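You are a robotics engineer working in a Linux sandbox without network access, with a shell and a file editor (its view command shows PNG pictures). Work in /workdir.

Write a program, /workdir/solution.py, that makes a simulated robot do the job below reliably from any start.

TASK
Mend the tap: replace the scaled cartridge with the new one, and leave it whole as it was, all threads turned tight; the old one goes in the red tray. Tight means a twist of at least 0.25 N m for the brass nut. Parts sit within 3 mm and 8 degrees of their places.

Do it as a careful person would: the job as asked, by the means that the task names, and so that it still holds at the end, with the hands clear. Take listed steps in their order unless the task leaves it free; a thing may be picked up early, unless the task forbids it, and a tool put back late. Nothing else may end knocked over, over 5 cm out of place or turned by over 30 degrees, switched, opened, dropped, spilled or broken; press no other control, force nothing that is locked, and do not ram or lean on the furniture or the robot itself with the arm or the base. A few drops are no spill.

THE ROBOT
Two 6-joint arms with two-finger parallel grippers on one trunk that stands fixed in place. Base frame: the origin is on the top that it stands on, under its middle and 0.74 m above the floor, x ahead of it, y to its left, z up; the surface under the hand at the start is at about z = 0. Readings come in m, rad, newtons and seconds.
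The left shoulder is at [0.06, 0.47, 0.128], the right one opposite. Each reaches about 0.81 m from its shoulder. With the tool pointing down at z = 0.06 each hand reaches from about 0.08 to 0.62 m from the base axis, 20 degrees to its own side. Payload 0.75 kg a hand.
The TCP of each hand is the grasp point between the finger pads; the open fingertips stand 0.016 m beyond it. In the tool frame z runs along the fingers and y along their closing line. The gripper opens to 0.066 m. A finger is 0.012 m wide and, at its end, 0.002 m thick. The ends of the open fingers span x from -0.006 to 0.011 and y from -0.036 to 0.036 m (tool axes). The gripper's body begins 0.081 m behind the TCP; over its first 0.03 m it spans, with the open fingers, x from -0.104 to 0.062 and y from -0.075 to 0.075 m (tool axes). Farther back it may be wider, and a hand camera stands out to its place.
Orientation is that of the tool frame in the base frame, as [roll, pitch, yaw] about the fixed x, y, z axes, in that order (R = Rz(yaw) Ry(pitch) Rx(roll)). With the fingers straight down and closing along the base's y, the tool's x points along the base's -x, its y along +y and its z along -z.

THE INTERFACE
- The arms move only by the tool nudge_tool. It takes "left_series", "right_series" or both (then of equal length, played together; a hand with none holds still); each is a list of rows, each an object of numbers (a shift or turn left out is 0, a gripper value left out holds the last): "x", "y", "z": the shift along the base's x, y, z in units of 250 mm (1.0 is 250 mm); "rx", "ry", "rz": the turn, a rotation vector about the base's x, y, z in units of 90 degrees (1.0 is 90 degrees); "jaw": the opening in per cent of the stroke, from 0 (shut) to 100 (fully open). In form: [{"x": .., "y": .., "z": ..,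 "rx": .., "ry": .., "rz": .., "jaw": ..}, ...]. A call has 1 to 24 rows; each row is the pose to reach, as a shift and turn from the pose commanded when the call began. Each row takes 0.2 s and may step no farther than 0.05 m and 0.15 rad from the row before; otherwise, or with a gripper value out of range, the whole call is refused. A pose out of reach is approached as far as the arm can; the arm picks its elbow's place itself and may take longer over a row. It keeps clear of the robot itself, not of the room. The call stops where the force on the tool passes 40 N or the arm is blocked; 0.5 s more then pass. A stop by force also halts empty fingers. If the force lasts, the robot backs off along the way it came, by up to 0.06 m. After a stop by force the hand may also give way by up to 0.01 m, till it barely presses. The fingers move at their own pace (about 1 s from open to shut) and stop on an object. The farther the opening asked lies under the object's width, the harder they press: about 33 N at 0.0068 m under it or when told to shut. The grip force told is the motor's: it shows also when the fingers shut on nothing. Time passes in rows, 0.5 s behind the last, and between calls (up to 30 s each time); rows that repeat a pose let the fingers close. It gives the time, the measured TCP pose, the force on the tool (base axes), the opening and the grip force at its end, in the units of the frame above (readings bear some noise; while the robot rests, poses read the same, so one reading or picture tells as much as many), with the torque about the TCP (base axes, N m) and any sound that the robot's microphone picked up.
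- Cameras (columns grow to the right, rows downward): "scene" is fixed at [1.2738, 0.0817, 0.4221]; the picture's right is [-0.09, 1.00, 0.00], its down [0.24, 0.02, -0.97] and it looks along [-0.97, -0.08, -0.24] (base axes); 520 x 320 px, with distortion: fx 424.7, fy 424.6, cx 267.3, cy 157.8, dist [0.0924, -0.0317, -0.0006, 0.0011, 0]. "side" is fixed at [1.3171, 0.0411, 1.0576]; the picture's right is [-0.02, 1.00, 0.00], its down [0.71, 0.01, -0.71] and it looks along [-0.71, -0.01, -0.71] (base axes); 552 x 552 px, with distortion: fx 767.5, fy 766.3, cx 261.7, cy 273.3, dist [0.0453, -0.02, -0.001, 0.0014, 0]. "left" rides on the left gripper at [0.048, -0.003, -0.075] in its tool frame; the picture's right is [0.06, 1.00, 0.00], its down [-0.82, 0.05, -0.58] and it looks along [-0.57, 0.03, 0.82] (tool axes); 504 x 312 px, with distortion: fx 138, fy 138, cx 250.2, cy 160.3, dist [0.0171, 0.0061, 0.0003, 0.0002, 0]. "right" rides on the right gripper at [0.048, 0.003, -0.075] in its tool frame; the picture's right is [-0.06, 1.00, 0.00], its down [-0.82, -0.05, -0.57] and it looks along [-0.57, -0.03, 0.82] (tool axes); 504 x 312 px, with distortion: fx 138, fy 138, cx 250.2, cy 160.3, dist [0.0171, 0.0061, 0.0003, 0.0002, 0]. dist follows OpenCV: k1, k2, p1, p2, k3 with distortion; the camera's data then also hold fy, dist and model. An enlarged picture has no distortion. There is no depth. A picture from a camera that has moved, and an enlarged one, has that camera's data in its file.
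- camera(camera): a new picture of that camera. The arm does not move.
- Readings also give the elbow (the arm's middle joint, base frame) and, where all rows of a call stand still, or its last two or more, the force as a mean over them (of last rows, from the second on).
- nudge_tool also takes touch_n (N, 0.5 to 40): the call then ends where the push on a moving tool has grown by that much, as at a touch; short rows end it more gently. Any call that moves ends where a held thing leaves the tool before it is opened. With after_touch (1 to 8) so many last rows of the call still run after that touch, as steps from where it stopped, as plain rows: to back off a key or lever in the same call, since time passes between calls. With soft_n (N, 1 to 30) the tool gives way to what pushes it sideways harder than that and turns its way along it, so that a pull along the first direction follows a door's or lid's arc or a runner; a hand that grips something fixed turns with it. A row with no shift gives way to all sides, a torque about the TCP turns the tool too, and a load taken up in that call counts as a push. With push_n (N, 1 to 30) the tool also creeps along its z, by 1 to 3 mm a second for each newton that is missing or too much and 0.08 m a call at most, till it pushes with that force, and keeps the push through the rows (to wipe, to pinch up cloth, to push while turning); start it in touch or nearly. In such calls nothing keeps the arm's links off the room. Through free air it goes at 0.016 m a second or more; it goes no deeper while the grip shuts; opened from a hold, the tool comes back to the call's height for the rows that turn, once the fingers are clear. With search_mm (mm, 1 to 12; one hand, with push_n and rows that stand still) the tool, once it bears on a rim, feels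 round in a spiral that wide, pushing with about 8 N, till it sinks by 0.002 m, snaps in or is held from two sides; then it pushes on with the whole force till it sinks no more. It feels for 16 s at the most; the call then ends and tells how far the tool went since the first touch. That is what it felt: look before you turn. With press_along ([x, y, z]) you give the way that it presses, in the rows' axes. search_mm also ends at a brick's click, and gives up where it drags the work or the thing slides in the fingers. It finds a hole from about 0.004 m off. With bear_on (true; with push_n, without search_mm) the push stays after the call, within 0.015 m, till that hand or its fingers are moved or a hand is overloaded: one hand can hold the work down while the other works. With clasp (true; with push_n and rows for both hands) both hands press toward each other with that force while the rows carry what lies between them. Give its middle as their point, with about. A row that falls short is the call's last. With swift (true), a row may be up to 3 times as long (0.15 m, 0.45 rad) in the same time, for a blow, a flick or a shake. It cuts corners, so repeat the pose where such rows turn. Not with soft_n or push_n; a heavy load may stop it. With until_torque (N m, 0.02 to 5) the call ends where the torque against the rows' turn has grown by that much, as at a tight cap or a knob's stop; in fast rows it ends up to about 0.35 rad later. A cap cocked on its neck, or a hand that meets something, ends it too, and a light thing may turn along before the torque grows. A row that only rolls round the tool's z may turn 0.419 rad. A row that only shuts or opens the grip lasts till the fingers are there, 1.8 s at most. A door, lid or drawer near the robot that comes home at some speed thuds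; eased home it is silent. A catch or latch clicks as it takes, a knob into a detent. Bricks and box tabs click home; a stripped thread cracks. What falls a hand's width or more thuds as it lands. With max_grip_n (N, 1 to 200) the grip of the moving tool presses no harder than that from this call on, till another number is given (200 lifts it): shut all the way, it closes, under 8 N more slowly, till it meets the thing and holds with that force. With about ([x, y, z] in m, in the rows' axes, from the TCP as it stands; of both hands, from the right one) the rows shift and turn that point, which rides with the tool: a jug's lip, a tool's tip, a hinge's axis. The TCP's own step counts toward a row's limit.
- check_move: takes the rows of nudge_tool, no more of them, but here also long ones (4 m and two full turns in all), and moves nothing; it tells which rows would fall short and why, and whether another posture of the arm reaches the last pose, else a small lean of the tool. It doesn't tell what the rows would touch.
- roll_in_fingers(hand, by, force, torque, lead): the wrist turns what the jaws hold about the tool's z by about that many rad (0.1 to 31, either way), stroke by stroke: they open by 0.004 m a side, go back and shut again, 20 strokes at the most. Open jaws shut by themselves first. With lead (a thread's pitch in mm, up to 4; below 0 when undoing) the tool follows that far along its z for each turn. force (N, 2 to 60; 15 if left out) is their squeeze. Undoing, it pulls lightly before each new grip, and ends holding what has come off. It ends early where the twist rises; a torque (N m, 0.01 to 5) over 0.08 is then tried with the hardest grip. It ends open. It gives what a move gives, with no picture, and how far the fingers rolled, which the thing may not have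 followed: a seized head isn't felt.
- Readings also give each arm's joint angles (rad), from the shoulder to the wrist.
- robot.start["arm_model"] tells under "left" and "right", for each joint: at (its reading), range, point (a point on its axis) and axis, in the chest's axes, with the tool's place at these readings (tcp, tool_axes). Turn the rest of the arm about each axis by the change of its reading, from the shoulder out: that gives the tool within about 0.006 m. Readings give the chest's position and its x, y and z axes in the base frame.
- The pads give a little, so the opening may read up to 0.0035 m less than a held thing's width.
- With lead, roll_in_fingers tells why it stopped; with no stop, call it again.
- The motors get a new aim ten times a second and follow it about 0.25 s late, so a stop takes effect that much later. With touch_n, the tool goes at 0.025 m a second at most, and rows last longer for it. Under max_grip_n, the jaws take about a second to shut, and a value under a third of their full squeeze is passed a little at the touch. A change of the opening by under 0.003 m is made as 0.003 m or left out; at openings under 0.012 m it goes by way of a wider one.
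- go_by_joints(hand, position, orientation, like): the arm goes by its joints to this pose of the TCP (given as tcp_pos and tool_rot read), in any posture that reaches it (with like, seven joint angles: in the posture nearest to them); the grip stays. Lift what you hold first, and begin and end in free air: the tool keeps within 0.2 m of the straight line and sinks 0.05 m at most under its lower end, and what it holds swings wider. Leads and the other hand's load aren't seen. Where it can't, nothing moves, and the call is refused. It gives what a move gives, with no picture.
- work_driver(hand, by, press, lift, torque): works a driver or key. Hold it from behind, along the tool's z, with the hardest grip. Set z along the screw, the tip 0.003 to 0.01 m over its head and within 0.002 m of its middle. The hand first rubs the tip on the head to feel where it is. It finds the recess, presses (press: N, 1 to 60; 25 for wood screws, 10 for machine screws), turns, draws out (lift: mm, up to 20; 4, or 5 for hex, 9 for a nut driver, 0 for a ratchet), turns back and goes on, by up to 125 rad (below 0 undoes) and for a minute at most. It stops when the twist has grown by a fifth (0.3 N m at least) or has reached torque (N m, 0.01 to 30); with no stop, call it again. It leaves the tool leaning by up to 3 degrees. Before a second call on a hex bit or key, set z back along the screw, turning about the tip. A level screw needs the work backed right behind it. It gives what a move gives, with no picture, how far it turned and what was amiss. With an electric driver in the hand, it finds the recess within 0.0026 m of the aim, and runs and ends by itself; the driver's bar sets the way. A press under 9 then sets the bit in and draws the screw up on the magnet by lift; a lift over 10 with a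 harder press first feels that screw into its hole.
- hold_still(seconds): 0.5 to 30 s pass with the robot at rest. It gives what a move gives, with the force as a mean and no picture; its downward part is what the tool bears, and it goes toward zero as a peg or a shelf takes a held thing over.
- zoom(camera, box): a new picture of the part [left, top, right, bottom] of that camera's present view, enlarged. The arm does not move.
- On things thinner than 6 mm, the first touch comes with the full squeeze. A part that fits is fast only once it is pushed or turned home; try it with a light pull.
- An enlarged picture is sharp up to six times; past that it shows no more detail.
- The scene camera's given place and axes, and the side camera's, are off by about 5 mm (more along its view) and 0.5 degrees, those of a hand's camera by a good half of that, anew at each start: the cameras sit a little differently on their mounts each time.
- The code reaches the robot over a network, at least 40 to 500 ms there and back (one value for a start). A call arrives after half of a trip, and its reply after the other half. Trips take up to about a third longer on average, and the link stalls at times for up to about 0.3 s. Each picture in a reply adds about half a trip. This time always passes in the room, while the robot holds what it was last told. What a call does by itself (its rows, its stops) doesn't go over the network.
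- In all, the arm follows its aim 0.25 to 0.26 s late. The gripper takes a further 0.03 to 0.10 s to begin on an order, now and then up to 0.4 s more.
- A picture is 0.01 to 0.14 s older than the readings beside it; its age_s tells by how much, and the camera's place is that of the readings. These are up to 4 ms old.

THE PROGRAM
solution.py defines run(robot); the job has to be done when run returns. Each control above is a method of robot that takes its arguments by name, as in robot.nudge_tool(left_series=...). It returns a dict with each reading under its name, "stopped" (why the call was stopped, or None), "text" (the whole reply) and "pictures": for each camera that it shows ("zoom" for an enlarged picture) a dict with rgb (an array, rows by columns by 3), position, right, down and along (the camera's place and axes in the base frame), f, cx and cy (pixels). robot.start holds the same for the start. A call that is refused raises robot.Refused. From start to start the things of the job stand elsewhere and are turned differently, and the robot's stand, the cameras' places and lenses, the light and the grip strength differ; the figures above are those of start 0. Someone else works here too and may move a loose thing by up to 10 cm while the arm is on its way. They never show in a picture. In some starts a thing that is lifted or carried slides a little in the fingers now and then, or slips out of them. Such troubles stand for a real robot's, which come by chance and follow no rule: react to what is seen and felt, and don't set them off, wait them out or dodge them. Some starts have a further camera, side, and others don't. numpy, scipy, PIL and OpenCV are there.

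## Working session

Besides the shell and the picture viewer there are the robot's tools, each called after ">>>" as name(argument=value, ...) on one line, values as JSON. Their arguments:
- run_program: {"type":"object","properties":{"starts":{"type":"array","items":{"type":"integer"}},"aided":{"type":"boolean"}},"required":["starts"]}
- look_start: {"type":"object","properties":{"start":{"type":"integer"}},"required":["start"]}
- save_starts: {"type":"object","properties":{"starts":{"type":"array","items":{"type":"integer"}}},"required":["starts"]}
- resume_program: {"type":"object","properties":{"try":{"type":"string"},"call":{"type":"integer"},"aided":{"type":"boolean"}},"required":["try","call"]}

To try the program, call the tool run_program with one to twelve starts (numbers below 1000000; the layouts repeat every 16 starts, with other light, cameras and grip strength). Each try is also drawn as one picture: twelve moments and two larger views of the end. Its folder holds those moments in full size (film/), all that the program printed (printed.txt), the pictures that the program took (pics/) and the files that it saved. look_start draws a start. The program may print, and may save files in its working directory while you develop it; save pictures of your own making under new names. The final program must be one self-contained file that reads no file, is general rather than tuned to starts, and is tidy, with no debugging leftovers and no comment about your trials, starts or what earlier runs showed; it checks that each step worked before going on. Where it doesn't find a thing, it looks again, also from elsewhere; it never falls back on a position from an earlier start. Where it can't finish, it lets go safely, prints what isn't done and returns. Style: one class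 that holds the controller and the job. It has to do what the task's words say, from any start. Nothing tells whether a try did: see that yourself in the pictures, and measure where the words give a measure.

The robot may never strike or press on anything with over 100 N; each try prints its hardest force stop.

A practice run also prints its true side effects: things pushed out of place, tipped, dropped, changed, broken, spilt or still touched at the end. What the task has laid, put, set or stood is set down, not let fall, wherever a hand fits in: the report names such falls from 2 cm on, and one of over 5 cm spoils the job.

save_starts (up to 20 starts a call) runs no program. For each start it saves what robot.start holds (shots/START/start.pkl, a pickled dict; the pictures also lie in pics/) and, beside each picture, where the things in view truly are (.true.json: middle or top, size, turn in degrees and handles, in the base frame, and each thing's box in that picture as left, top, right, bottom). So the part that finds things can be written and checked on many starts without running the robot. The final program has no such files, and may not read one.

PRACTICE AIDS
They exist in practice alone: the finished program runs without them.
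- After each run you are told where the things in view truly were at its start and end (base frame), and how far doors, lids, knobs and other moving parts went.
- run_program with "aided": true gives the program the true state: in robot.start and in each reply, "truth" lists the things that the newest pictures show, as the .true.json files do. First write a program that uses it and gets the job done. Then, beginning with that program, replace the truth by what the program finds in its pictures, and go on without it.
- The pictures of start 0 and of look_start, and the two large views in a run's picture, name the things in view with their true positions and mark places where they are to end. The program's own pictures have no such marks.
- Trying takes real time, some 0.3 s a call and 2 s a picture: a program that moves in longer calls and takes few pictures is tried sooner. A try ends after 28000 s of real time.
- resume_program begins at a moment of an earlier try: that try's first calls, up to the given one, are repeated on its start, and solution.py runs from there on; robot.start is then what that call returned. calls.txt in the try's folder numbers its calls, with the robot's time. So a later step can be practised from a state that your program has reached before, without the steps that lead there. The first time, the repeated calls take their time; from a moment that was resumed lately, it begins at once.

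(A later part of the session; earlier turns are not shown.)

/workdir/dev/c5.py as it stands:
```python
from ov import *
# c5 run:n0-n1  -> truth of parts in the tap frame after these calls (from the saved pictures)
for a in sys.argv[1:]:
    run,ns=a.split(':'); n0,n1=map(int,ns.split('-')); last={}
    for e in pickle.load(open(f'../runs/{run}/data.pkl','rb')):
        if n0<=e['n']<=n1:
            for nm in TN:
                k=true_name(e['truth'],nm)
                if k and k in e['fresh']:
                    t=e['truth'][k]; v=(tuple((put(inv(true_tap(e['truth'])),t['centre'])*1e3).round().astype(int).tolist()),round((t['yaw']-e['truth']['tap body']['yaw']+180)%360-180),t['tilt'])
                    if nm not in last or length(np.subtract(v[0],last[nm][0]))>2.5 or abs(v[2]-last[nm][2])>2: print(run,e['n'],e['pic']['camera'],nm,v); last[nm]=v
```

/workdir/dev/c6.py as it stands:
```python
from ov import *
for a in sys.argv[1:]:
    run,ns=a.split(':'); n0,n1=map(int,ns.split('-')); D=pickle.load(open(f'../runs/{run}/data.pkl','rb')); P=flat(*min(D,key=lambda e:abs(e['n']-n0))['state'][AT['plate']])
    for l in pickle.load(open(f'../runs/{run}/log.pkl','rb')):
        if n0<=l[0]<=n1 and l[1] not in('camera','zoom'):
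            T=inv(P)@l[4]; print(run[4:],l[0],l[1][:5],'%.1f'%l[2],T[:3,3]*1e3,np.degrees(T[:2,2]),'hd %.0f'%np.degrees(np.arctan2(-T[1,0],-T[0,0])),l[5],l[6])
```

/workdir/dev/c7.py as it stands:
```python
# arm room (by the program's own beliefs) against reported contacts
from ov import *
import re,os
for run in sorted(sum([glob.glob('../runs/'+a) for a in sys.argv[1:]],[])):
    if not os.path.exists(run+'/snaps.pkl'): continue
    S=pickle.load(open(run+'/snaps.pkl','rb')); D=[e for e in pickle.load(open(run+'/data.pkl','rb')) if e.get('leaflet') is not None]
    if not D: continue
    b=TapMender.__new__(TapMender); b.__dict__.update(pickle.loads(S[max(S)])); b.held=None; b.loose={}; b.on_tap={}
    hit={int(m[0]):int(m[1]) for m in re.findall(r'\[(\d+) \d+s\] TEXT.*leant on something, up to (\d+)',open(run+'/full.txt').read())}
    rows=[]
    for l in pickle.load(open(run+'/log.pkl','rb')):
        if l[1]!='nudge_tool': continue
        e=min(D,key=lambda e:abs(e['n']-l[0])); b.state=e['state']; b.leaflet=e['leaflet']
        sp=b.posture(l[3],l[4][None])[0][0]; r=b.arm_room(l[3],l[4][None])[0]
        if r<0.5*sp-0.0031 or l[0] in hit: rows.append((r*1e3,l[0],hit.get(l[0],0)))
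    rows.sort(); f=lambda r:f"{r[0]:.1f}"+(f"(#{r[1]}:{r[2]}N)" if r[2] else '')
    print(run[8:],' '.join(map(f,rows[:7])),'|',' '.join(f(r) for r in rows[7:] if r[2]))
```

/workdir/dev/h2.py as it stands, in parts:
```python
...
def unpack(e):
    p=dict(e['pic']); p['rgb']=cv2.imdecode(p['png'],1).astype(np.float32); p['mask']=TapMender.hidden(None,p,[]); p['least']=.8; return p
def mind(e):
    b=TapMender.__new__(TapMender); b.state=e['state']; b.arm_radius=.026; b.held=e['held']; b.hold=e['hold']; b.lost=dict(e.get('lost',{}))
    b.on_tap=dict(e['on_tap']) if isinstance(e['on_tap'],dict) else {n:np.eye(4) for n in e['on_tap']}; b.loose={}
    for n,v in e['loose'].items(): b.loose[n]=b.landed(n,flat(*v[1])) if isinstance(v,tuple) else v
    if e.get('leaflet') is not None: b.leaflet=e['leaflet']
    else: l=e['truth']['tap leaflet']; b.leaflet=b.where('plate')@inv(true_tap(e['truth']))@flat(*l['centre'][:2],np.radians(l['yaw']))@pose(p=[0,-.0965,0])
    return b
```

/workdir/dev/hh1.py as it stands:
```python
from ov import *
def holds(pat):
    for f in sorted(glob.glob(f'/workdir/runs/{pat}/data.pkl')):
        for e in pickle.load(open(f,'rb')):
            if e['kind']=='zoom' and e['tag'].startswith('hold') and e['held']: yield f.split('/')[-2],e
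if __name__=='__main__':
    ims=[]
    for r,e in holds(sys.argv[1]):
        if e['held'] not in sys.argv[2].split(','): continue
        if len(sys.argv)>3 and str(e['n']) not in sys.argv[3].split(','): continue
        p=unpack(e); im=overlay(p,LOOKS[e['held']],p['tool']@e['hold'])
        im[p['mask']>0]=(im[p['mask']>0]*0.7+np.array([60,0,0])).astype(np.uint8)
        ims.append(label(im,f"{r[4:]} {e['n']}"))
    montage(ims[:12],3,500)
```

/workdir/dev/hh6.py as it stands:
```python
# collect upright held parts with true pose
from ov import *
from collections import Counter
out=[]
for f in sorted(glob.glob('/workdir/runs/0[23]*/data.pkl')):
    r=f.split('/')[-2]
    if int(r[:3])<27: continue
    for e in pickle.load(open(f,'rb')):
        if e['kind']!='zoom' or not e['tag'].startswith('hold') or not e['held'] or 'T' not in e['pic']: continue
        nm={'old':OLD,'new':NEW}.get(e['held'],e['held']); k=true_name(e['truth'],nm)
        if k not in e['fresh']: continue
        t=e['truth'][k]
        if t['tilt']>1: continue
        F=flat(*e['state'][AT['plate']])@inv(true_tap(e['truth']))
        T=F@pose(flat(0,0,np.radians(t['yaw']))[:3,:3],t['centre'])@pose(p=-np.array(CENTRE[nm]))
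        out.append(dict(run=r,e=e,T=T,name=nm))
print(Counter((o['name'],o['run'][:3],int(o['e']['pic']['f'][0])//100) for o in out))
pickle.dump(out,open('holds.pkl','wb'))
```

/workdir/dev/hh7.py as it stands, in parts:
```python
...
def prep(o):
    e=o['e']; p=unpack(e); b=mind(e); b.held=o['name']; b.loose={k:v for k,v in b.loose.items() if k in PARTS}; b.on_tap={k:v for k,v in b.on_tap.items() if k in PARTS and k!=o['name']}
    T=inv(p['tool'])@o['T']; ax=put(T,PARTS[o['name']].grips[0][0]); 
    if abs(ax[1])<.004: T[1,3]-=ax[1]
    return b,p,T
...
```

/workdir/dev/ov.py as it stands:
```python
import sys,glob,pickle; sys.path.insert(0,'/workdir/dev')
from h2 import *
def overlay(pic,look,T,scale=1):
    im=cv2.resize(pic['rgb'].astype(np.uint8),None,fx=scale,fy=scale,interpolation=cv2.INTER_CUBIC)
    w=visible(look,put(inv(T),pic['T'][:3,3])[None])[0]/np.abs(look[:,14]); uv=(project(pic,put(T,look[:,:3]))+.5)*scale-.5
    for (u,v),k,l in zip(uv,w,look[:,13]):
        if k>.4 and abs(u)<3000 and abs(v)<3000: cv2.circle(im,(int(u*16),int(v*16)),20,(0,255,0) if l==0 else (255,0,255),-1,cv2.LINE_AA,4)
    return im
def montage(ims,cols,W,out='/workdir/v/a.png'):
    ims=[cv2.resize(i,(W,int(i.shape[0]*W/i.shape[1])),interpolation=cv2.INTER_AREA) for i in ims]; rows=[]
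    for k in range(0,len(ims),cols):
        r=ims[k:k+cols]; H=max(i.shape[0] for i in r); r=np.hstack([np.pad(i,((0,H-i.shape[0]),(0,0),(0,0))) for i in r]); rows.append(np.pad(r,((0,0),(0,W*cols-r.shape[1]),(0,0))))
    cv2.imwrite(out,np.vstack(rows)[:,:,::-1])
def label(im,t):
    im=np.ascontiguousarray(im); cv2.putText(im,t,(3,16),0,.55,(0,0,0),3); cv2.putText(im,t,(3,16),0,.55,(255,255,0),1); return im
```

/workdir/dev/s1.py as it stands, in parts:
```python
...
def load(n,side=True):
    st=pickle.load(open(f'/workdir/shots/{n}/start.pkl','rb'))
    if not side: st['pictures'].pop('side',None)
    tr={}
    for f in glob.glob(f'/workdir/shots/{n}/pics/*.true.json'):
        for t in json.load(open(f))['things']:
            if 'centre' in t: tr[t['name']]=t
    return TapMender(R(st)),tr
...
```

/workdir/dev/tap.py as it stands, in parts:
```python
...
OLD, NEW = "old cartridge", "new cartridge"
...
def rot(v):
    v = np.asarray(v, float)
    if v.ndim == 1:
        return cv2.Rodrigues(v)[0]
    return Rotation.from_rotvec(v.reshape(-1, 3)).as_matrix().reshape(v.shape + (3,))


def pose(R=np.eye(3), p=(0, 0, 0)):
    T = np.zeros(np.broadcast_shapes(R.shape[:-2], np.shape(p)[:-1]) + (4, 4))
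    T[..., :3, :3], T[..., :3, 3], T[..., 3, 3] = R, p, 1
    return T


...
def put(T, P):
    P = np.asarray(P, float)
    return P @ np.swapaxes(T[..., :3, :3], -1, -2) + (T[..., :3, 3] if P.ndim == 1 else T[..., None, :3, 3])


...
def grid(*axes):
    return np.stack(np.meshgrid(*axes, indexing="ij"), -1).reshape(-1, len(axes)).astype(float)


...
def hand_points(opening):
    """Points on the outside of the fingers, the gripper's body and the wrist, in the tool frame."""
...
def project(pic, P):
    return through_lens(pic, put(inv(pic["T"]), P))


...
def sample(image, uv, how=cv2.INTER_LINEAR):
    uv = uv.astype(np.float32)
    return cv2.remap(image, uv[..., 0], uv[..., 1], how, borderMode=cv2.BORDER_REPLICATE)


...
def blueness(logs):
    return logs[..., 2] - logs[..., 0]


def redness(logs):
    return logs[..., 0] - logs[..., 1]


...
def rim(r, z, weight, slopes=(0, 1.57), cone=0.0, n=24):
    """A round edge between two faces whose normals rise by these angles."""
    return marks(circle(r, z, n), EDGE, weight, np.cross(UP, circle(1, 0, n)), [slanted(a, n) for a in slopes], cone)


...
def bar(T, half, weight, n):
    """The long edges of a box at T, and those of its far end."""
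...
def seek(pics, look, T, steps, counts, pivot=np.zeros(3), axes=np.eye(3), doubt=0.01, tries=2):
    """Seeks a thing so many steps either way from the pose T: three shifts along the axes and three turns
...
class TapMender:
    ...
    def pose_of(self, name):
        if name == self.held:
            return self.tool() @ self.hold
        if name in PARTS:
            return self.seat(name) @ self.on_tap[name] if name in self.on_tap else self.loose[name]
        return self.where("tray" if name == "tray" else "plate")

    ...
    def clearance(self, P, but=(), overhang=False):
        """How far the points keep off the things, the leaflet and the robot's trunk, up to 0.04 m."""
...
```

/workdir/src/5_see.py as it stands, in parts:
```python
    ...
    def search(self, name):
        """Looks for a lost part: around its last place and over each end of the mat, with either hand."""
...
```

>>> run_program(starts=[1,9,23,5,6,3,14,2], aided=true)

```text
start 1: the program ran to its end; ended at 713 s after 380 calls; force stops 0; side effects: none; picture: runs/032_start1/film.png
truly, at the start (base frame, m): new cartridge middle [0.308, 0.102, 0.039], turned -44.0 degrees; cover dome middle [0.453, -0.092, 0.104], turned 135.0 degrees; tap lever middle [0.427, -0.066, 0.14], turned 135.0 degrees; red tray top [0.559, -0.233, 0.012], turned 135.0 degrees; tap leaflet middle [0.172, -0.22, 0.133], turned 129.0 degrees; tap body middle [0.433, -0.072, 0.054], turned 135.0 degrees; blue work mat middle [0.445, -0.078, 0.004], turned 135.0 degrees; red tray middle [0.559, -0.233, 0.018], turned 135.0 degrees
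truly, at the end (base frame, m): new cartridge middle [0.453, -0.092, 0.105], turned -43.0 degrees; cover dome middle [0.453, -0.092, 0.104], turned 105.0 degrees; tap lever middle [0.428, -0.066, 0.14], turned 134.0 degrees; scaled cartridge middle [0.555, -0.241, 0.043], turned 105.0 degrees; red tray top [0.559, -0.233, 0.012], turned 135.0 degrees; tap leaflet middle [0.172, -0.22, 0.133], turned 129.0 degrees; charcoal towel middle [0.089, -0.709, 0.408], its own corners [[0.239, -0.838, 0.268], [-0.034, -0.573, 0.265], [-0.056, -0.581, 0.271], [0.202, -0.849, 0.265]], 9% lying open; yellow t-shirt middle [0.348, -0.652, 0.036], its own corners (two of the hem, then the upper outer ends) [[0.398, -0.581, 0.006], [0.357, -0.649, 0.005], [0.244, -0.616, 0.005], [0.441, -0.664, 0.005]], the middle of its top edge [0.265, -0.696, 0.006], 20% lying open; tap body middle [0.433, -0.072, 0.054], turned 135.0 degrees; washing tub middle [0.342, -0.645, 0.043], turned 135.0 degrees; red tray middle [0.559, -0.233, 0.018], turned 135.0 degrees
The tap is mended.
[380 713s] end; cpu 48 s

start 9: the program ran to its end; ended at 737 s after 434 calls; force stops 0; side effects: none; picture: runs/032_start9/film.png
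truly, at the start (base frame, m): new cartridge middle [0.491, 0.108, 0.017], turned 127.0 degrees; cover dome middle [0.453, -0.092, 0.104], turned 135.0 degrees; tap lever middle [0.427, -0.066, 0.14], turned 135.0 degrees; red tray top [0.559, -0.233, 0.012], turned 135.0 degrees; tap leaflet middle [0.186, -0.24, 0.133], turned 130.0 degrees; tap body middle [0.433, -0.072, 0.054], turned 135.0 degrees; blue work mat middle [0.445, -0.078, 0.004], turned 135.0 degrees; red tray middle [0.559, -0.233, 0.018], turned 135.0 degrees
truly, at the end (base frame, m): new cartridge middle [0.455, -0.092, 0.105], turned 136.0 degrees; cover dome middle [0.455, -0.092, 0.104], turned 136.0 degrees; tap lever middle [0.428, -0.066, 0.14], turned 135.0 degrees; scaled cartridge middle [0.555, -0.24, 0.043], turned 106.0 degrees; red tray top [0.559, -0.233, 0.012], turned 135.0 degrees; tap leaflet middle [0.186, -0.24, 0.133], turned 130.0 degrees; yellow t-shirt middle [0.348, -0.652, 0.036], its own corners (two of the hem, then the upper outer ends) [[0.398, -0.581, 0.006], [0.357, -0.649, 0.005], [0.244, -0.616, 0.005], [0.441, -0.664, 0.005]], the middle of its top edge [0.265, -0.696, 0.006], 20% lying open; tap body middle [0.434, -0.072, 0.054], turned 136.0 degrees; washing tub middle [0.342, -0.645, 0.043], turned 135.0 degrees; red tray middle [0.559, -0.233, 0.018], turned 135.0 degrees
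the new cartridge slipped out of the fingers
the new cartridge is to be taken another way
The tap is mended.
[434 737s] end; cpu 56 s

start 23: the program ran to its end; ended at 740 s after 440 calls; force stops 0; side effects: none; picture: runs/032_start23/film.png
truly, at the start (base frame, m): new cartridge middle [0.408, 0.084, 0.039], turned 116.0 degrees; cover dome middle [0.453, -0.092, 0.104], turned 135.0 degrees; tap lever middle [0.427, -0.066, 0.14], turned 135.0 degrees; red tray top [0.559, -0.233, 0.012], turned 135.0 degrees; tap leaflet middle [0.205, -0.2, 0.133], turned 135.0 degrees; tap body middle [0.433, -0.072, 0.054], turned 135.0 degrees; blue work mat middle [0.445, -0.078, 0.004], turned 135.0 degrees; red tray middle [0.559, -0.233, 0.018], turned 135.0 degrees
truly, at the end (base frame, m): new cartridge middle [0.452, -0.095, 0.105], turned -47.0 degrees; cover dome middle [0.453, -0.094, 0.104], turned 127.0 degrees; tap lever middle [0.427, -0.069, 0.14], turned 134.0 degrees; scaled cartridge middle [0.557, -0.24, 0.043], turned 104.0 degrees; red tray top [0.559, -0.233, 0.012], turned 135.0 degrees; tap leaflet middle [0.205, -0.2, 0.133], turned 135.0 degrees; charcoal towel middle [0.089, -0.709, 0.408], its own corners [[0.239, -0.838, 0.268], [-0.034, -0.573, 0.265], [-0.055, -0.582, 0.27], [0.202, -0.849, 0.265]], 9% lying open; tap body middle [0.433, -0.074, 0.054], turned 133.0 degrees; yellow t-shirt middle [0.348, -0.652, 0.036], its own corners (two of the hem, then the upper outer ends) [[0.398, -0.581, 0.006], [0.357, -0.649, 0.005], [0.244, -0.616, 0.005], [0.441, -0.664, 0.005]], the middle of its top edge [0.265, -0.696, 0.006], 20% lying open; washing tub middle [0.342, -0.645, 0.043], turned 135.0 degrees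; red tray middle [0.559, -0.233, 0.018], turned 135.0 degrees
the new cartridge sits too high
The tap is mended.
[440 740s] end; cpu 42 s

start 5: the program ran to its end; ended at 828 s after 405 calls; force stops 0; side effects: none; picture: runs/032_start5/film.png
truly, at the start (base frame, m): new cartridge middle [0.356, 0.052, 0.039], turned 97.0 degrees; cover dome middle [0.262, -0.099, 0.104], turned 45.0 degrees; tap lever middle [0.287, -0.073, 0.14], turned 45.0 degrees; red tray top [0.12, -0.205, 0.012], turned 45.0 degrees; folded t-shirt middle [0.361, 0.675, 0.036], turned 46.0 degrees; folded t-shirt middle [0.365, 0.667, 0.015], turned 44.0 degrees; pile board middle [0.366, 0.666, 0.003], turned 45.0 degrees; tap leaflet middle [0.226, 0.195, 0.133], turned 49.0 degrees; tap body middle [0.281, -0.079, 0.054], turned 45.0 degrees; red tray middle [0.12, -0.205, 0.018], turned 45.0 degrees; blue work mat middle [0.276, -0.092, 0.004], turned 45.0 degrees
truly, at the end (base frame, m): new cartridge middle [0.261, -0.1, 0.105], turned -135.0 degrees; cover dome middle [0.261, -0.1, 0.104], turned -45.0 degrees; tap lever middle [0.286, -0.074, 0.14], turned 46.0 degrees; scaled cartridge middle [0.125, -0.209, 0.043], turned 75.0 degrees; red tray top [0.121, -0.205, 0.012], turned 45.0 degrees; tap leaflet middle [0.226, 0.195, 0.133], turned 49.0 degrees; red tray middle [0.121, -0.205, 0.018], turned 45.0 degrees; tap body middle [0.28, -0.08, 0.054], turned 46.0 degrees; blue work mat middle [0.276, -0.092, 0.004], turned 45.0 degrees; folded t-shirt middle [0.361, 0.675, 0.036], turned 46.0 degrees
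the new cartridge isn't where it was
the new cartridge sits too high
The tap is mended.
[405 828s] end; cpu 49 s

start 6: the program ran to its end; ended at 656 s after 406 calls; force stops 0; side effects: none; picture: runs/032_start6/film.png
truly, at the start (base frame, m): new cartridge middle [0.426, 0.055, 0.039], turned 103.0 degrees; cover dome middle [0.262, -0.099, 0.104], turned 45.0 degrees; tap lever middle [0.287, -0.073, 0.14], turned 45.0 degrees; red tray top [0.12, -0.205, 0.012], turned 45.0 degrees; tap body middle [0.281, -0.079, 0.054], turned 45.0 degrees; blue work mat middle [0.276, -0.092, 0.004], turned 45.0 degrees; red tray middle [0.12, -0.205, 0.018], turned 45.0 degrees; folded t-shirt middle [0.361, 0.675, 0.036], turned 46.0 degrees; folded t-shirt middle [0.365, 0.667, 0.015], turned 44.0 degrees; pile board middle [0.366, 0.666, 0.003], turned 45.0 degrees; tap leaflet middle [0.21, 0.204, 0.133], turned 36.0 degrees; drawer front middle [0.298, -0.205, -0.107], turned -45.0 degrees; siphon cap middle [0.269, -0.105, -0.122], turned -45.0 degrees
truly, at the end (base frame, m): new cartridge middle [0.261, -0.1, 0.105], turned -135.0 degrees; cover dome middle [0.26, -0.1, 0.104], turned 76.0 degrees; tap lever middle [0.285, -0.074, 0.14], turned 46.0 degrees; scaled cartridge middle [0.125, -0.208, 0.043], turned 75.0 degrees; red tray top [0.121, -0.204, 0.012], turned 45.0 degrees; tap leaflet middle [0.21, 0.204, 0.133], turned 36.0 degrees; red tray middle [0.121, -0.204, 0.018], turned 45.0 degrees; tap body middle [0.28, -0.08, 0.054], turned 46.0 degrees; blue work mat middle [0.276, -0.091, 0.004], turned 45.0 degrees; folded t-shirt middle [0.361, 0.675, 0.036], turned 46.0 degrees
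the new cartridge sits too high
The tap is mended.
[406 656s] end; cpu 39 s

start 3: the program ran to its end; ended at 681 s after 438 calls; force stops 0; side effects: none; picture: runs/032_start3/film.png
truly, at the start (base frame, m): new cartridge middle [0.342, 0.089, 0.039], turned -152.0 degrees; cover dome middle [0.453, -0.092, 0.104], turned 135.0 degrees; tap lever middle [0.427, -0.066, 0.14], turned 135.0 degrees; red tray top [0.559, -0.233, 0.012], turned 135.0 degrees; tap leaflet middle [0.2, -0.191, 0.133], turned 139.0 degrees; tap body middle [0.433, -0.072, 0.054], turned 135.0 degrees; blue work mat middle [0.445, -0.078, 0.004], turned 135.0 degrees; red tray middle [0.559, -0.233, 0.018], turned 135.0 degrees
truly, at the end (base frame, m): new cartridge middle [0.453, -0.092, 0.105], turned 135.0 degrees; cover dome middle [0.453, -0.092, 0.104], turned 106.0 degrees; tap lever middle [0.427, -0.066, 0.14], turned 134.0 degrees; scaled cartridge middle [0.552, -0.24, 0.043], turned 105.0 degrees; red tray top [0.559, -0.233, 0.012], turned 135.0 degrees; tap leaflet middle [0.2, -0.191, 0.133], turned 139.0 degrees; charcoal towel middle [0.089, -0.709, 0.408], its own corners [[0.239, -0.838, 0.268], [-0.034, -0.573, 0.265], [-0.056, -0.581, 0.271], [0.202, -0.849, 0.265]], 9% lying open; yellow t-shirt middle [0.348, -0.652, 0.036], its own corners (two of the hem, then the upper outer ends) [[0.398, -0.581, 0.006], [0.357, -0.649, 0.005], [0.244, -0.616, 0.005], [0.441, -0.664, 0.005]], the middle of its top edge [0.265, -0.696, 0.006], 20% lying open; tap body middle [0.433, -0.072, 0.054], turned 135.0 degrees; washing tub middle [0.342, -0.645, 0.043], turned 135.0 degrees; red tray middle [0.559, -0.233, 0.018], turned 135.0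 degrees
the new cartridge sits too high
The tap is mended.
[438 681s] end; cpu 42 s

start 14: the program ran to its end; ended at 654 s after 397 calls; force stops 0; side effects: none; picture: runs/032_start14/film.png
truly, at the start (base frame, m): new cartridge middle [0.314, 0.018, 0.039], turned -59.0 degrees; cover dome middle [0.453, -0.092, 0.104], turned 135.0 degrees; tap lever middle [0.427, -0.066, 0.14], turned 135.0 degrees; red tray top [0.559, -0.233, 0.012], turned 135.0 degrees; tap leaflet middle [0.189, -0.236, 0.133], turned 127.0 degrees; tap body middle [0.433, -0.072, 0.054], turned 135.0 degrees; blue work mat middle [0.445, -0.078, 0.004], turned 135.0 degrees; red tray middle [0.559, -0.233, 0.018], turned 135.0 degrees
truly, at the end (base frame, m): new cartridge middle [0.453, -0.093, 0.105], turned -45.0 degrees; cover dome middle [0.452, -0.093, 0.104], turned -105.0 degrees; tap lever middle [0.427, -0.066, 0.14], turned 134.0 degrees; scaled cartridge middle [0.555, -0.241, 0.043], turned 105.0 degrees; red tray top [0.559, -0.234, 0.012], turned 135.0 degrees; tap leaflet middle [0.189, -0.236, 0.133], turned 127.0 degrees; charcoal towel middle [0.089, -0.709, 0.408], its own corners [[0.239, -0.838, 0.268], [-0.034, -0.573, 0.265], [-0.056, -0.581, 0.271], [0.202, -0.849, 0.265]], 9% lying open; yellow t-shirt middle [0.348, -0.652, 0.036], its own corners (two of the hem, then the upper outer ends) [[0.398, -0.581, 0.006], [0.357, -0.649, 0.005], [0.244, -0.616, 0.005], [0.441, -0.664, 0.005]], the middle of its top edge [0.265, -0.696, 0.006], 20% lying open; tap body middle [0.433, -0.073, 0.054], turned 135.0 degrees; washing tub middle [0.342, -0.645, 0.043], turned 135.0 degrees; red tray middle [0.559, -0.234, 0.018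], turned 135.0 degrees
the new cartridge slipped out of the fingers
The tap is mended.
[397 654s] end; cpu 45 s

start 2: the program ran to its end; ended at 765 s after 472 calls; force stops 0; side effects: none; picture: runs/032_start2/film.png
truly, at the start (base frame, m): new cartridge middle [0.331, 0.147, 0.039], turned -169.0 degrees; cover dome middle [0.453, -0.092, 0.104], turned 135.0 degrees; tap lever middle [0.427, -0.066, 0.14], turned 135.0 degrees; red tray top [0.559, -0.233, 0.012], turned 135.0 degrees; tap leaflet middle [0.205, -0.199, 0.133], turned 136.0 degrees; tap body middle [0.433, -0.072, 0.054], turned 135.0 degrees; blue work mat middle [0.445, -0.078, 0.004], turned 135.0 degrees; red tray middle [0.559, -0.233, 0.018], turned 135.0 degrees
truly, at the end (base frame, m): new cartridge middle [0.452, -0.093, 0.105], turned 134.0 degrees; cover dome middle [0.453, -0.093, 0.104], turned 105.0 degrees; tap lever middle [0.427, -0.067, 0.14], turned 133.0 degrees; scaled cartridge middle [0.554, -0.238, 0.043], turned 105.0 degrees; red tray top [0.559, -0.233, 0.012], turned 135.0 degrees; tap leaflet middle [0.205, -0.2, 0.133], turned 136.0 degrees; charcoal towel middle [0.089, -0.709, 0.408], its own corners [[0.239, -0.838, 0.268], [-0.034, -0.573, 0.265], [-0.055, -0.581, 0.271], [0.202, -0.849, 0.265]], 9% lying open; yellow t-shirt middle [0.348, -0.652, 0.036], its own corners (two of the hem, then the upper outer ends) [[0.398, -0.581, 0.006], [0.357, -0.649, 0.005], [0.244, -0.616, 0.005], [0.441, -0.664, 0.005]], the middle of its top edge [0.265, -0.696, 0.006], 20% lying open; tap body middle [0.433, -0.073, 0.054], turned 134.0 degrees; washing tub middle [0.342, -0.645, 0.043], turned 135.0 degrees; red tray middle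 [0.559, -0.233, 0.018], turned 135.0 degrees
the new cartridge is to be taken another way
the new cartridge sits too high
The tap is mended.
[472 765s] end; cpu 45 s
```

```bash
cd /workdir/dev && cat > an.py <<'E'
# flag near misses in the logs
import re,sys,glob,numpy as np
for f in sorted(sum([glob.glob('../runs/'+a+'/full.txt') for a in sys.argv[1:]],[])):
    out=[]
    for l in open(f):
        l=l.strip(); m=re.search(r'tilt (\d+)/(\d+) err \[([^\]]*)\]',l); bad=False
        if m and 'stale' not in l:
            e=np.array(m[3].split(),float); ex='examine' in l
            sc=re.search(r'examine \D+ ([\d.]+) spot',l)
            bad=(abs(int(m[1])-int(m[2]))>4 or np.abs(e).max()>3.5) and not (ex and float(sc[1])<.55)
            y=re.search(r'yaw (-?\d+)',l); bad|=bool(y and abs(int(y[1]))>6 and not ex)
        if 'lowered' in l: bad=int(re.search(r'calls (\d+)',l)[1])>9 or float(re.search(r'high (-?[\d.]+)',l)[1])>5.5
        if 'let go' in l: bad=int(re.search(r'tilt (\d+)',l)[1])>4
        if 'STOP' in l and 'torque' not in l or 'leant' in l or 'find_tray' in l or 'thud' in l or 'crack' in l or 'trying again' in l or 'Stopped' in l or 'Error' in l: bad=True
        if bad: out.append('   '+l[:135])
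    print(f.split('/')[2]); print('\n'.join(out))
E
python3 an.py '032_*'; python3 c7.py '032_*'
```

```text
032_start1
   [235 457s] lowered nut high 1.5 calls 13 r [  0.1   1.9 118.2] tilt [ 0.  -8.7] hd -90 F [0.7, 1.5, -0.9] Mz 0.01 w 0.0488
   [328 624s] lowered dome high 1.6 calls 10 r [ -0.    1.4 113.9] tilt [-2.2 -8.1] hd -105 F [-2.0, -2.1, -1.0] Mz -0.01 w 0.0547
032_start14
   [175 306s] STOP nudge_tool stopped in row 5 (right hand): the held thing left the tool; the commanded pose is now the
   the new cartridge slipped out of the fingers; trying again
   [351 583s] lowered dome high 0.5 calls 10 r [  0.1   1.  113.1] tilt [-2.2 -8.2] hd -105 F [-0.9, -0.3, -0.3] Mz 0.02 w 0.0553
032_start2
   the new cartridge is to be taken another way; trying again
   [62 122s] seen lever 0.56 rise -3.4 tilt 1/0 err [-2.2 -4.8 -5.5] yaw 4
   [71 133s] hold lever [0.72, 0.83] d [-3.9  0.7] -7.4 tilt 8/0 err [-1.  -2.6 -6.4] yaw 2
   [75 141s] hold lever [0.71, 0.81] d [-5.8 -3.5] -17.8 tilt 18/7 err [  1.3  -6.9 -14.5] yaw 6
   [82 163s] hold lever [0.77, 0.78] d [-1.2  3.6] 0.0 tilt 1/24 err [ -2.9   1.8 -19.2] yaw 5
   [174 316s] hold nut [0.93, 0.93] d [ 0.1 -0.1] 0.0 tilt 0/1 err [-5.8 -3.6  1.8]
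   [181 324s] locate nut [0.87] [-206  144   11] tilt 0/0 err [-4.8 -2.2  1.1]
   the new cartridge sits too high; trying again
   [318 521s] lowered nut high 1.6 calls 13 r [ -0.1   1.5 117.6] tilt [ 0.2 -7.8] hd -90 F [-1.2, -1.6, -2.1] Mz -0.02 w 0.0488
   [326 529s] find_tray [0. 0.]
   [417 682s] lowered dome high 1.7 calls 16 r [  0.5   1.3 112.5] tilt [-2.2 -8.3] hd -105 F [1.0, 0.5, -0.9] Mz 0.01 w 0.0544
032_start23
   [220 395s] lowered new cartridge high 3.9 calls 11 r [  0.9  -0.5 142.7] tilt [-0.1 -9.3] hd -90 F [-0.2, -1.4, -1.0] Mz -0.02 w 0.0078
   the new cartridge sits too high; trying again
   [385 651s] lowered dome high 0.8 calls 10 r [ -0.2   0.8 113.6] tilt [ 2.1 -8.3] hd -75 F [1.4, 1.6, 1.9] Mz 0.02 w 0.0551
032_start3
   [221 364s] lowered new cartridge high 3.9 calls 13 r [  0.4  -1.  143.7] tilt [ -0.1 -17.2] hd -90 F [0.6, 0.3, 0.1] Mz 0.0 w 0.0079
   the new cartridge sits too high; trying again
   [301 475s] lowered nut high 1.8 calls 11 r [  0.6   1.  117.4] tilt [-0.1 -8.4] hd -90 F [-0.2, -1.1, 0.2] Mz -0.01 w 0.0493
   [330 520s] find_tray [0.5 2.8]
   [387 607s] lowered dome high 0.8 calls 10 r [  0.4   0.7 113.6] tilt [-2.2 -9. ] hd -105 F [2.4, 2.4, 4.5] Mz -0.01 w 0.0547
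032_start5
   the new cartridge isn't where it was; trying again
   the new cartridge sits too high; trying again
   [360 745s] lowered dome high 0.9 calls 10 r [  0.6   0.9 114.8] tilt [0.6 0.4] hd 30 F [-0.5, -1.1, -0.4] Mz -0.02 w 0.0546
032_start6
   [157 283s] find_tray [3.4 1.5]
   [165 291s] locate old cartridge [0.77] [-174   20   40] tilt 1/0 err [-0.4 -4.5  1.3] yaw 2
   [201 353s] lowered new cartridge high 4.8 calls 11 r [ -3.7  -0.7 137.6] tilt [25.2  0.3] hd 0 F [0.9, 1.7, 3.2] Mz -0.06 w 0.0078
   the new cartridge sits too high; trying again
   [354 581s] lowered dome high 1.0 calls 10 r [  0.3   0.1 111.9] tilt [0.5 0.1] hd 30 F [1.3, 2.1, 0.7] Mz -0.04 w 0.0551
032_start9
   [51 114s] STOP nudge_tool stopped in row 9 (left hand): the held thing left the tool; the commanded pose is now the
   the new cartridge slipped out of the fingers; trying again
   [72 165s] find_tray [0. 0.]
   the new cartridge is to be taken another way; trying again
   [76 170s] locate new cartridge [0.68] [ 110 -141   12] tilt 90/90 err [-2.4  1.8 -5.9]
   [79 173s] locate new cartridge [0.76] [ 110 -141   12] tilt 91/90 err [-2.5  1.9 -5.9]
   [86 182s] hold new cartridge [0.85, 0.86] d [-1.3 -0.3] -3.3 tilt 88/90 err [-2.2  3.2 -3.7]
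   [98 206s] locate new cartridge [0.64] [124  75  33] tilt 0/0 err [-0.1 -0.5 -1.8] yaw -9
   [267 482s] lowered new cartridge high -0.4 calls 11 r [ -0.8   1.  138.2] tilt [-0.1 -7.9] hd -90 F [1.7, 2.7, 3.3] Mz 0.04 w 0.008
   [322 560s] find_tray [1.7 1.3]
   [387 666s] lowered dome high 0.8 calls 10 r [  0.2   0.9 115. ] tilt [-0.  -9.2] hd -90 F [0.4, 0.9, 0.1] Mz 0.0 w 0.0551
032_start1 2.7 2.9 2.9 3.0 3.0 3.6 3.7 | 
032_start14 1.5 4.0 4.2 4.3 4.3 4.3 4.3 | 
032_start2 0.5 0.9 1.0 1.1 5.1 6.1 6.4 | 
032_start23 9.5 9.5 9.6 9.7 9.8 9.8 9.8 | 
032_start3 6.3 6.4 6.5 6.8 9.5 9.8 9.8 | 
032_start5 9.8 9.8 9.8 9.8 9.8 9.8 9.8 | 
032_start6 9.8 9.8 9.8 9.8 9.8 9.8 9.8 | 
032_start9 0.9 1.0 1.0 1.0 1.3 1.7 1.7 | 
```

```bash
cd /workdir/dev && sed -n '1,/take_off dome/p' ../runs/032_start2/full.txt | cut -c1-170; python3 hh1.py 032_start2 lever
```

```text
[0 0s] ===== survey
[0 0s] leaflet err [-4.1  2.1] 0.1
[6 16s] reg  [ 6.   4.9 -2.5] [(66, 82), (41, 43), (54, 61)]
[8 20s] reg  [-1.9 -1.   1.5] [(93, 82), (67, 73), (0, 0)]
[11 27s] leaflet err [-3.5  0.5] 0.3
[11 27s] ===== stow new cartridge
[11 27s] search new cartridge [64 -5  0]
[27 54s] examine new cartridge 0.73 spot [263 -87  20] tilt 0/0 err [2.5 0.1 0.7] yaw 5
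[30 70s] locate new cartridge [0.73] [254 -85  35] tilt 0/0 err [ 1.9  0.6 -0.1] yaw 2
[33 72s] locate new cartridge [0.7] [254 -84  35] tilt 0/0 err [2.  0.2 0. ] yaw -2
the new cartridge is to be taken another way; trying again
[36 77s] locate new cartridge [0.71] [254 -84  35] tilt 0/0 err [1.7 0.3 0.1] yaw -3
[39 79s] locate new cartridge [0.69] [254 -84  35] tilt 0/0 err [ 1.9  0.3 -0.1] yaw -4
[44 87s] closed on new cartridge r [251.8 -79.1  37.5] tilt [ 14.7 -36.1] hd -68 F [0.7, 1.8, -0.2] Mz 0.01 w 0.0333
[46 89s] hold new cartridge [0.73, 0.74] d [-0.2  0.7] 1.4 tilt 2/0 err [ 2.7  1.  -0.6] yaw -4
[50 98s] hold new cartridge [0.73, 0.74] d [0.3 0.2] 0.2 tilt 0/1 err [-1.   2.3 -0.7] yaw -4
[51 101s] let go new cartridge tilt 0 r [225.   82.4  37.6] tilt [40.  0.] hd 0 F [0.2, -1.6, 4.0] Mz 0.03 w 0.0333
[54 106s] TEXT nudge_tool ['heard: pop']
[57 107s] locate new cartridge [0.66] [231  82  35] tilt 0/0 err [0.7 0.5 0. ] yaw -4
[57 107s] ===== take_off lever
[62 122s] seen lever 0.56 rise -3.4 tilt 1/0 err [-2.2 -4.8 -5.5] yaw 4
[69 131s] closed on lever r [ -0.8   1.7 141.9] tilt [ 5.9 -5.9] hd 135 F [-1.5, -2.5, 0.7] Mz 0.01 w 0.0444
[71 133s] hold lever [0.72, 0.83] d [-3.9  0.7] -7.4 tilt 8/0 err [-1.  -2.6 -6.4] yaw 2
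[75 141s] hold lever [0.71, 0.81] d [-5.8 -3.5] -17.8 tilt 18/7 err [  1.3  -6.9 -14.5] yaw 6
[82 163s] hold lever [0.77, 0.78] d [-1.2  3.6] 0.0 tilt 1/24 err [ -2.9   1.8 -19.2] yaw 5
[83 166s] let go lever tilt 0 r [226.2   9.2  31.4] tilt [ -7.5 -31.1] hd 73 F [0.4, -2.1, 5.2] Mz 0.01 w 0.0444
[89 171s] locate lever [0.86, 0.66] [230 -16  24] tilt 0/0 err [ 0.8 -0.4 -0.5] yaw 0
[89 171s] ===== take_off dome
```

View /workdir/v/a.png

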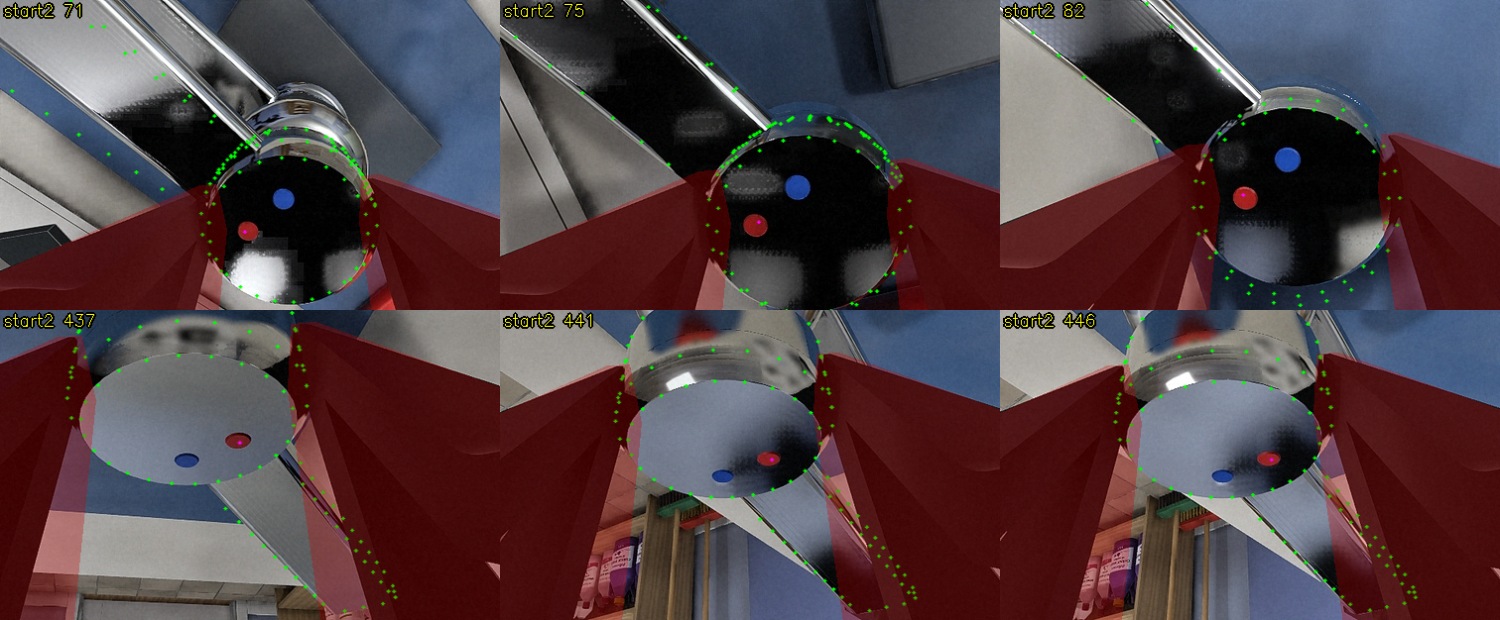

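```bash
cd /workdir/dev && export OMP_NUM_THREADS=1 OPENBLAS_NUM_THREADS=1 && python3 c6.py 032_start2:47-60; python3 c5.py 032_start2:40-66 | grep lever; ls ../runs/032_start2/film; cat > c10.py <<'E'
from ov import *
D=pickle.load(open('../runs/032_start2/data.pkl','rb')); e=[e for e in D if e['n']==57][0]; b=mind(e)
for l in pickle.load(open('../runs/032_start2/log.pkl','rb')):
    if l[0] in(51,53,54,55):
        P=put(l[4],hand_points(JAW)); c=b.clearance(P,[NEW]); print(l[0],c.min()*1e3,hand_points(JAW)[c.argmin()]*1e3,'handle tip in tool',put(inv(l[4])@b.pose_of('lever'),[[.095,.01,.03],[.06,.01,.025],[.095,-.01,.03]])*1e3)
E
python3 c10.py
```

```text
start2 47 nudge 94.1 [223.4  16.   82.7] [ 26.1 -13.5] hd -31 0.0333 [2.3, 5.1, -1.4]
start2 48 nudge 98.2 [223.6  83.4  48.6] [39.9 -0. ] hd 0 0.0333 [-0.8, -0.5, -1.7]
start2 51 nudge 100.6 [225.   82.4  37.6] [40.  0.] hd 0 0.0333 [0.2, -1.6, 4.0]
start2 52 nudge 102.0 [225.1  82.3  37.6] [40.   0.1] hd 0 0.0333 [0.1, 0.4, 1.2]
start2 53 nudge 103.0 [224.8  82.4  37.4] [40.   0.1] hd 0 0.0492 [0.6, -0.7, -0.3]
start2 54 nudge 106.2 [127.6  82.7 135.4] [39.8  0. ] hd 0 0.0492 [-0.9, -1.0, -0.7]
start2 55 nudge 107.2 [127.6  82.7 135.5] [39.8  0. ] hd 0 0.0659 [-0.1, 0.1, -0.4]
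start2 58 nudge 112.9 [107.1  66.8 190. ] [34.5 -0.2] hd -46 0.0659 [-3.4, -2.4, -0.6]
start2 59 nudge 117.5 [ 22.8  17.5 187.8] [13. -4.] hd 179 0.0659 [-5.5, -4.1, -2.7]
start2 60 nudge 121.9 [ -4.5   7.  189.6] [ 6.2 -6.2] hd 135 0.0659 [-1.0, -2.1, -0.5]
032_start2 46 right lever ((36, 0, 140), 0, 0)
032_start2 56 right lever ((20, -1, 166), 2, 35)
032_start2 61 right lever ((36, -3, 141), -4, 0)
00_0s.png
01_30s.png
02_83s.png
03_106s.png
04_137s.png
05_177s.png
06_250s.png
07_316s.png
08_391s.png
09_486s.png
10_672s.png
11_765s.png
51 20.714848554380353 [ 30. -75. -81.] handle tip in tool [[  13.   -72.  -172.4]
 [  41.5  -71.9 -193.3]
 [  13.   -92.  -172.4]]
53 20.818625437938216 [ 30. -75. -81.] handle tip in tool [[  13.3  -71.8 -172.5]
 [  41.8  -71.7 -193.3]
 [  13.3  -91.8 -172.5]]
54 1.4007681844182274 [ 18.9 -72.3 -50. ] handle tip in tool [[ 11.9 -72.3 -34.4]
 [ 40.5 -72.2 -55.1]
 [ 11.9 -92.3 -34.4]]
55 1.5008060429539116 [ 18.9 -72.3 -50. ] handle tip in tool [[ 12.  -72.3 -34.3]
 [ 40.6 -72.2 -55. ]
 [ 12.  -92.3 -34.3]]
```

View /workdir/runs/032_start2/film.png

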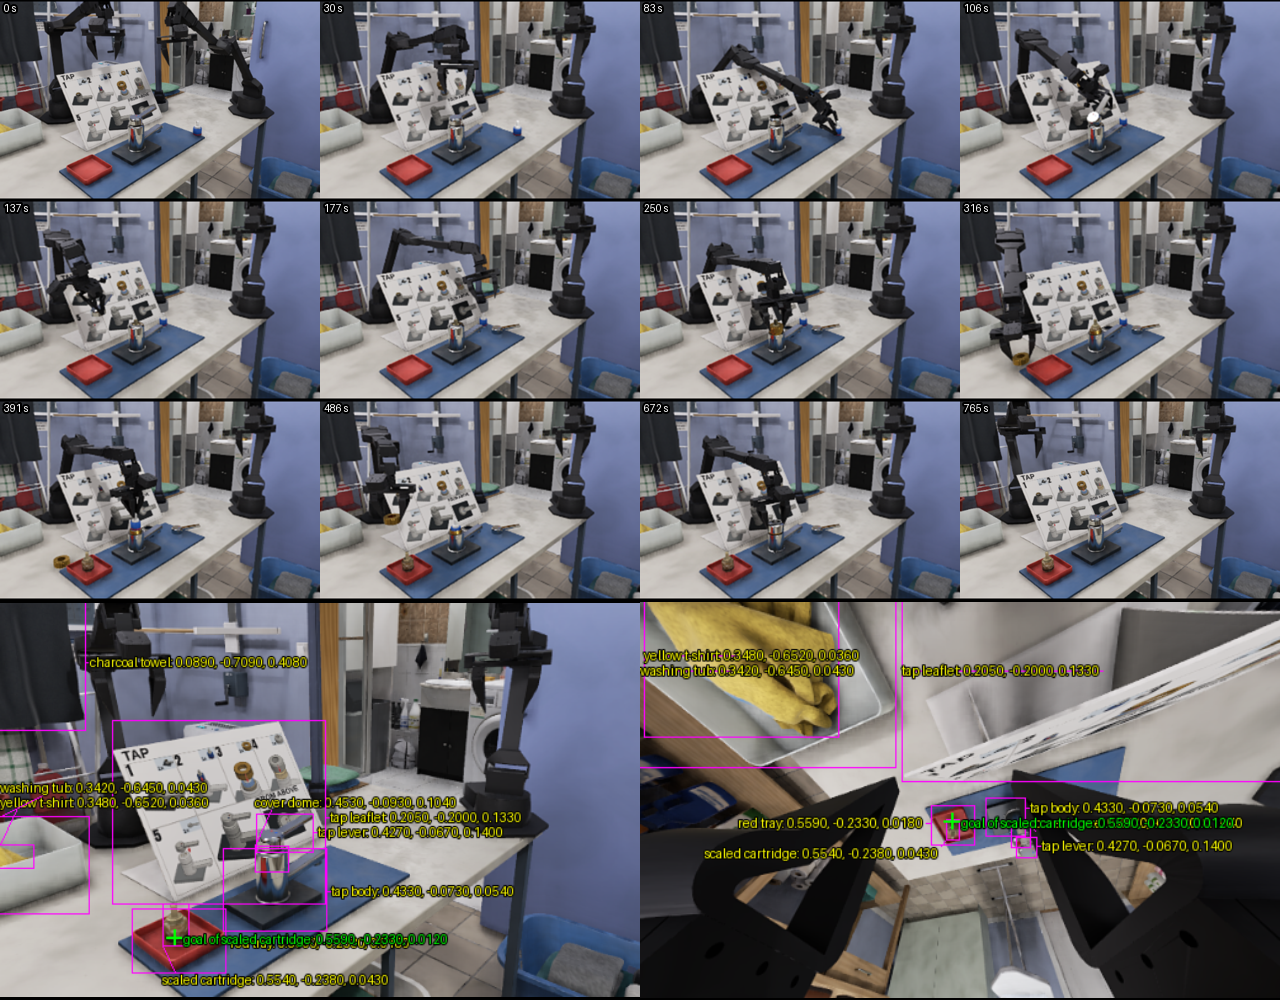

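```bash
cd /workdir/dev && export OMP_NUM_THREADS=1 OPENBLAS_NUM_THREADS=1 && python3 hh6.py >/dev/null && cat > hh10.py <<'E'
from hh7 import *
import tap
# dots of the lever and the fingers' outline
S=[o for o in H if o['name']=='lever' and o['e']['pic']['f'][0]>300]; print(len(S)); R=[]
top=np.vstack([rim(0.0197,0.025,0.9,(0.6,1.57),n=48),bar(pose(rot([0,-0.14,0]),[0.059,0,0.0265]),[0.036,0.0099,0.003],0.3,20)])
for o in S:
    b,p,T=prep(o); p['least']=.3
    s,T=seek([p],top,p['tool']@T,[.001,.001,.001,0,0,.02],[2,1,2,0,0,2],pivot=np.array([0,0,.02]))[0]
    g=grid(np.arange(-.002,.018,.0001),np.arange(-.012,.012,.0001),[.025]); uv=project(p,put(T,g)).reshape(200,-1,2); L=sample(np.log(p['rgb']+20),uv); g=g.reshape(200,-1,3)
    row=[]
    for m in(redness(L)>.4,(L[...,2]-L[...,1]>.25)&(blueness(L)>.5)): row+=[*g[m][:,:2].mean(0)*1e3,np.sqrt(m.sum()/np.pi)*.1]
    R.append(row)
print(np.nanmedian(R,0).round(2).tolist(),np.nanpercentile(R,[15,85],axis=0))
E
python3 hh10.py 2>&1 | grep -v Warn; cat > hh11.py <<'E'
from hh7 import *
import tap
ims=[]
for nm,k in(('lever',5),('lever',50),('dome',3),('nut',40),(NEW,20),(OLD,12)):
    o=[o for o in H if o['name']==nm and o['e']['pic']['f'][0]>300][k]; p=unpack(o['e']); im=(255*(p['rgb']/255)**.6).astype(np.uint8)
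    cs,_=cv2.findContours(p['mask'],cv2.RETR_LIST,cv2.CHAIN_APPROX_NONE); cv2.drawContours(im,cs,-1,(255,0,0),1); ims.append(im)
montage(ims,3,504)
E
python3 hh11.py
```

```text
  for m in(redness(L)>.4,(L[...,2]-L[...,1]>.25)&(blueness(L)>.5)): row+=[*g[m][:,:2].mean(0)*1e3,np.sqrt(m.sum()/np.pi)*.1]
  ret = um.true_divide(
89
[8.06, 5.87, 2.61, 8.05, -5.66, 2.61] [[ 7.9  5.6  2.4  7.8 -6.2  2.4]
 [ 8.2  6.1  2.8  8.3 -5.4  2.7]]
```

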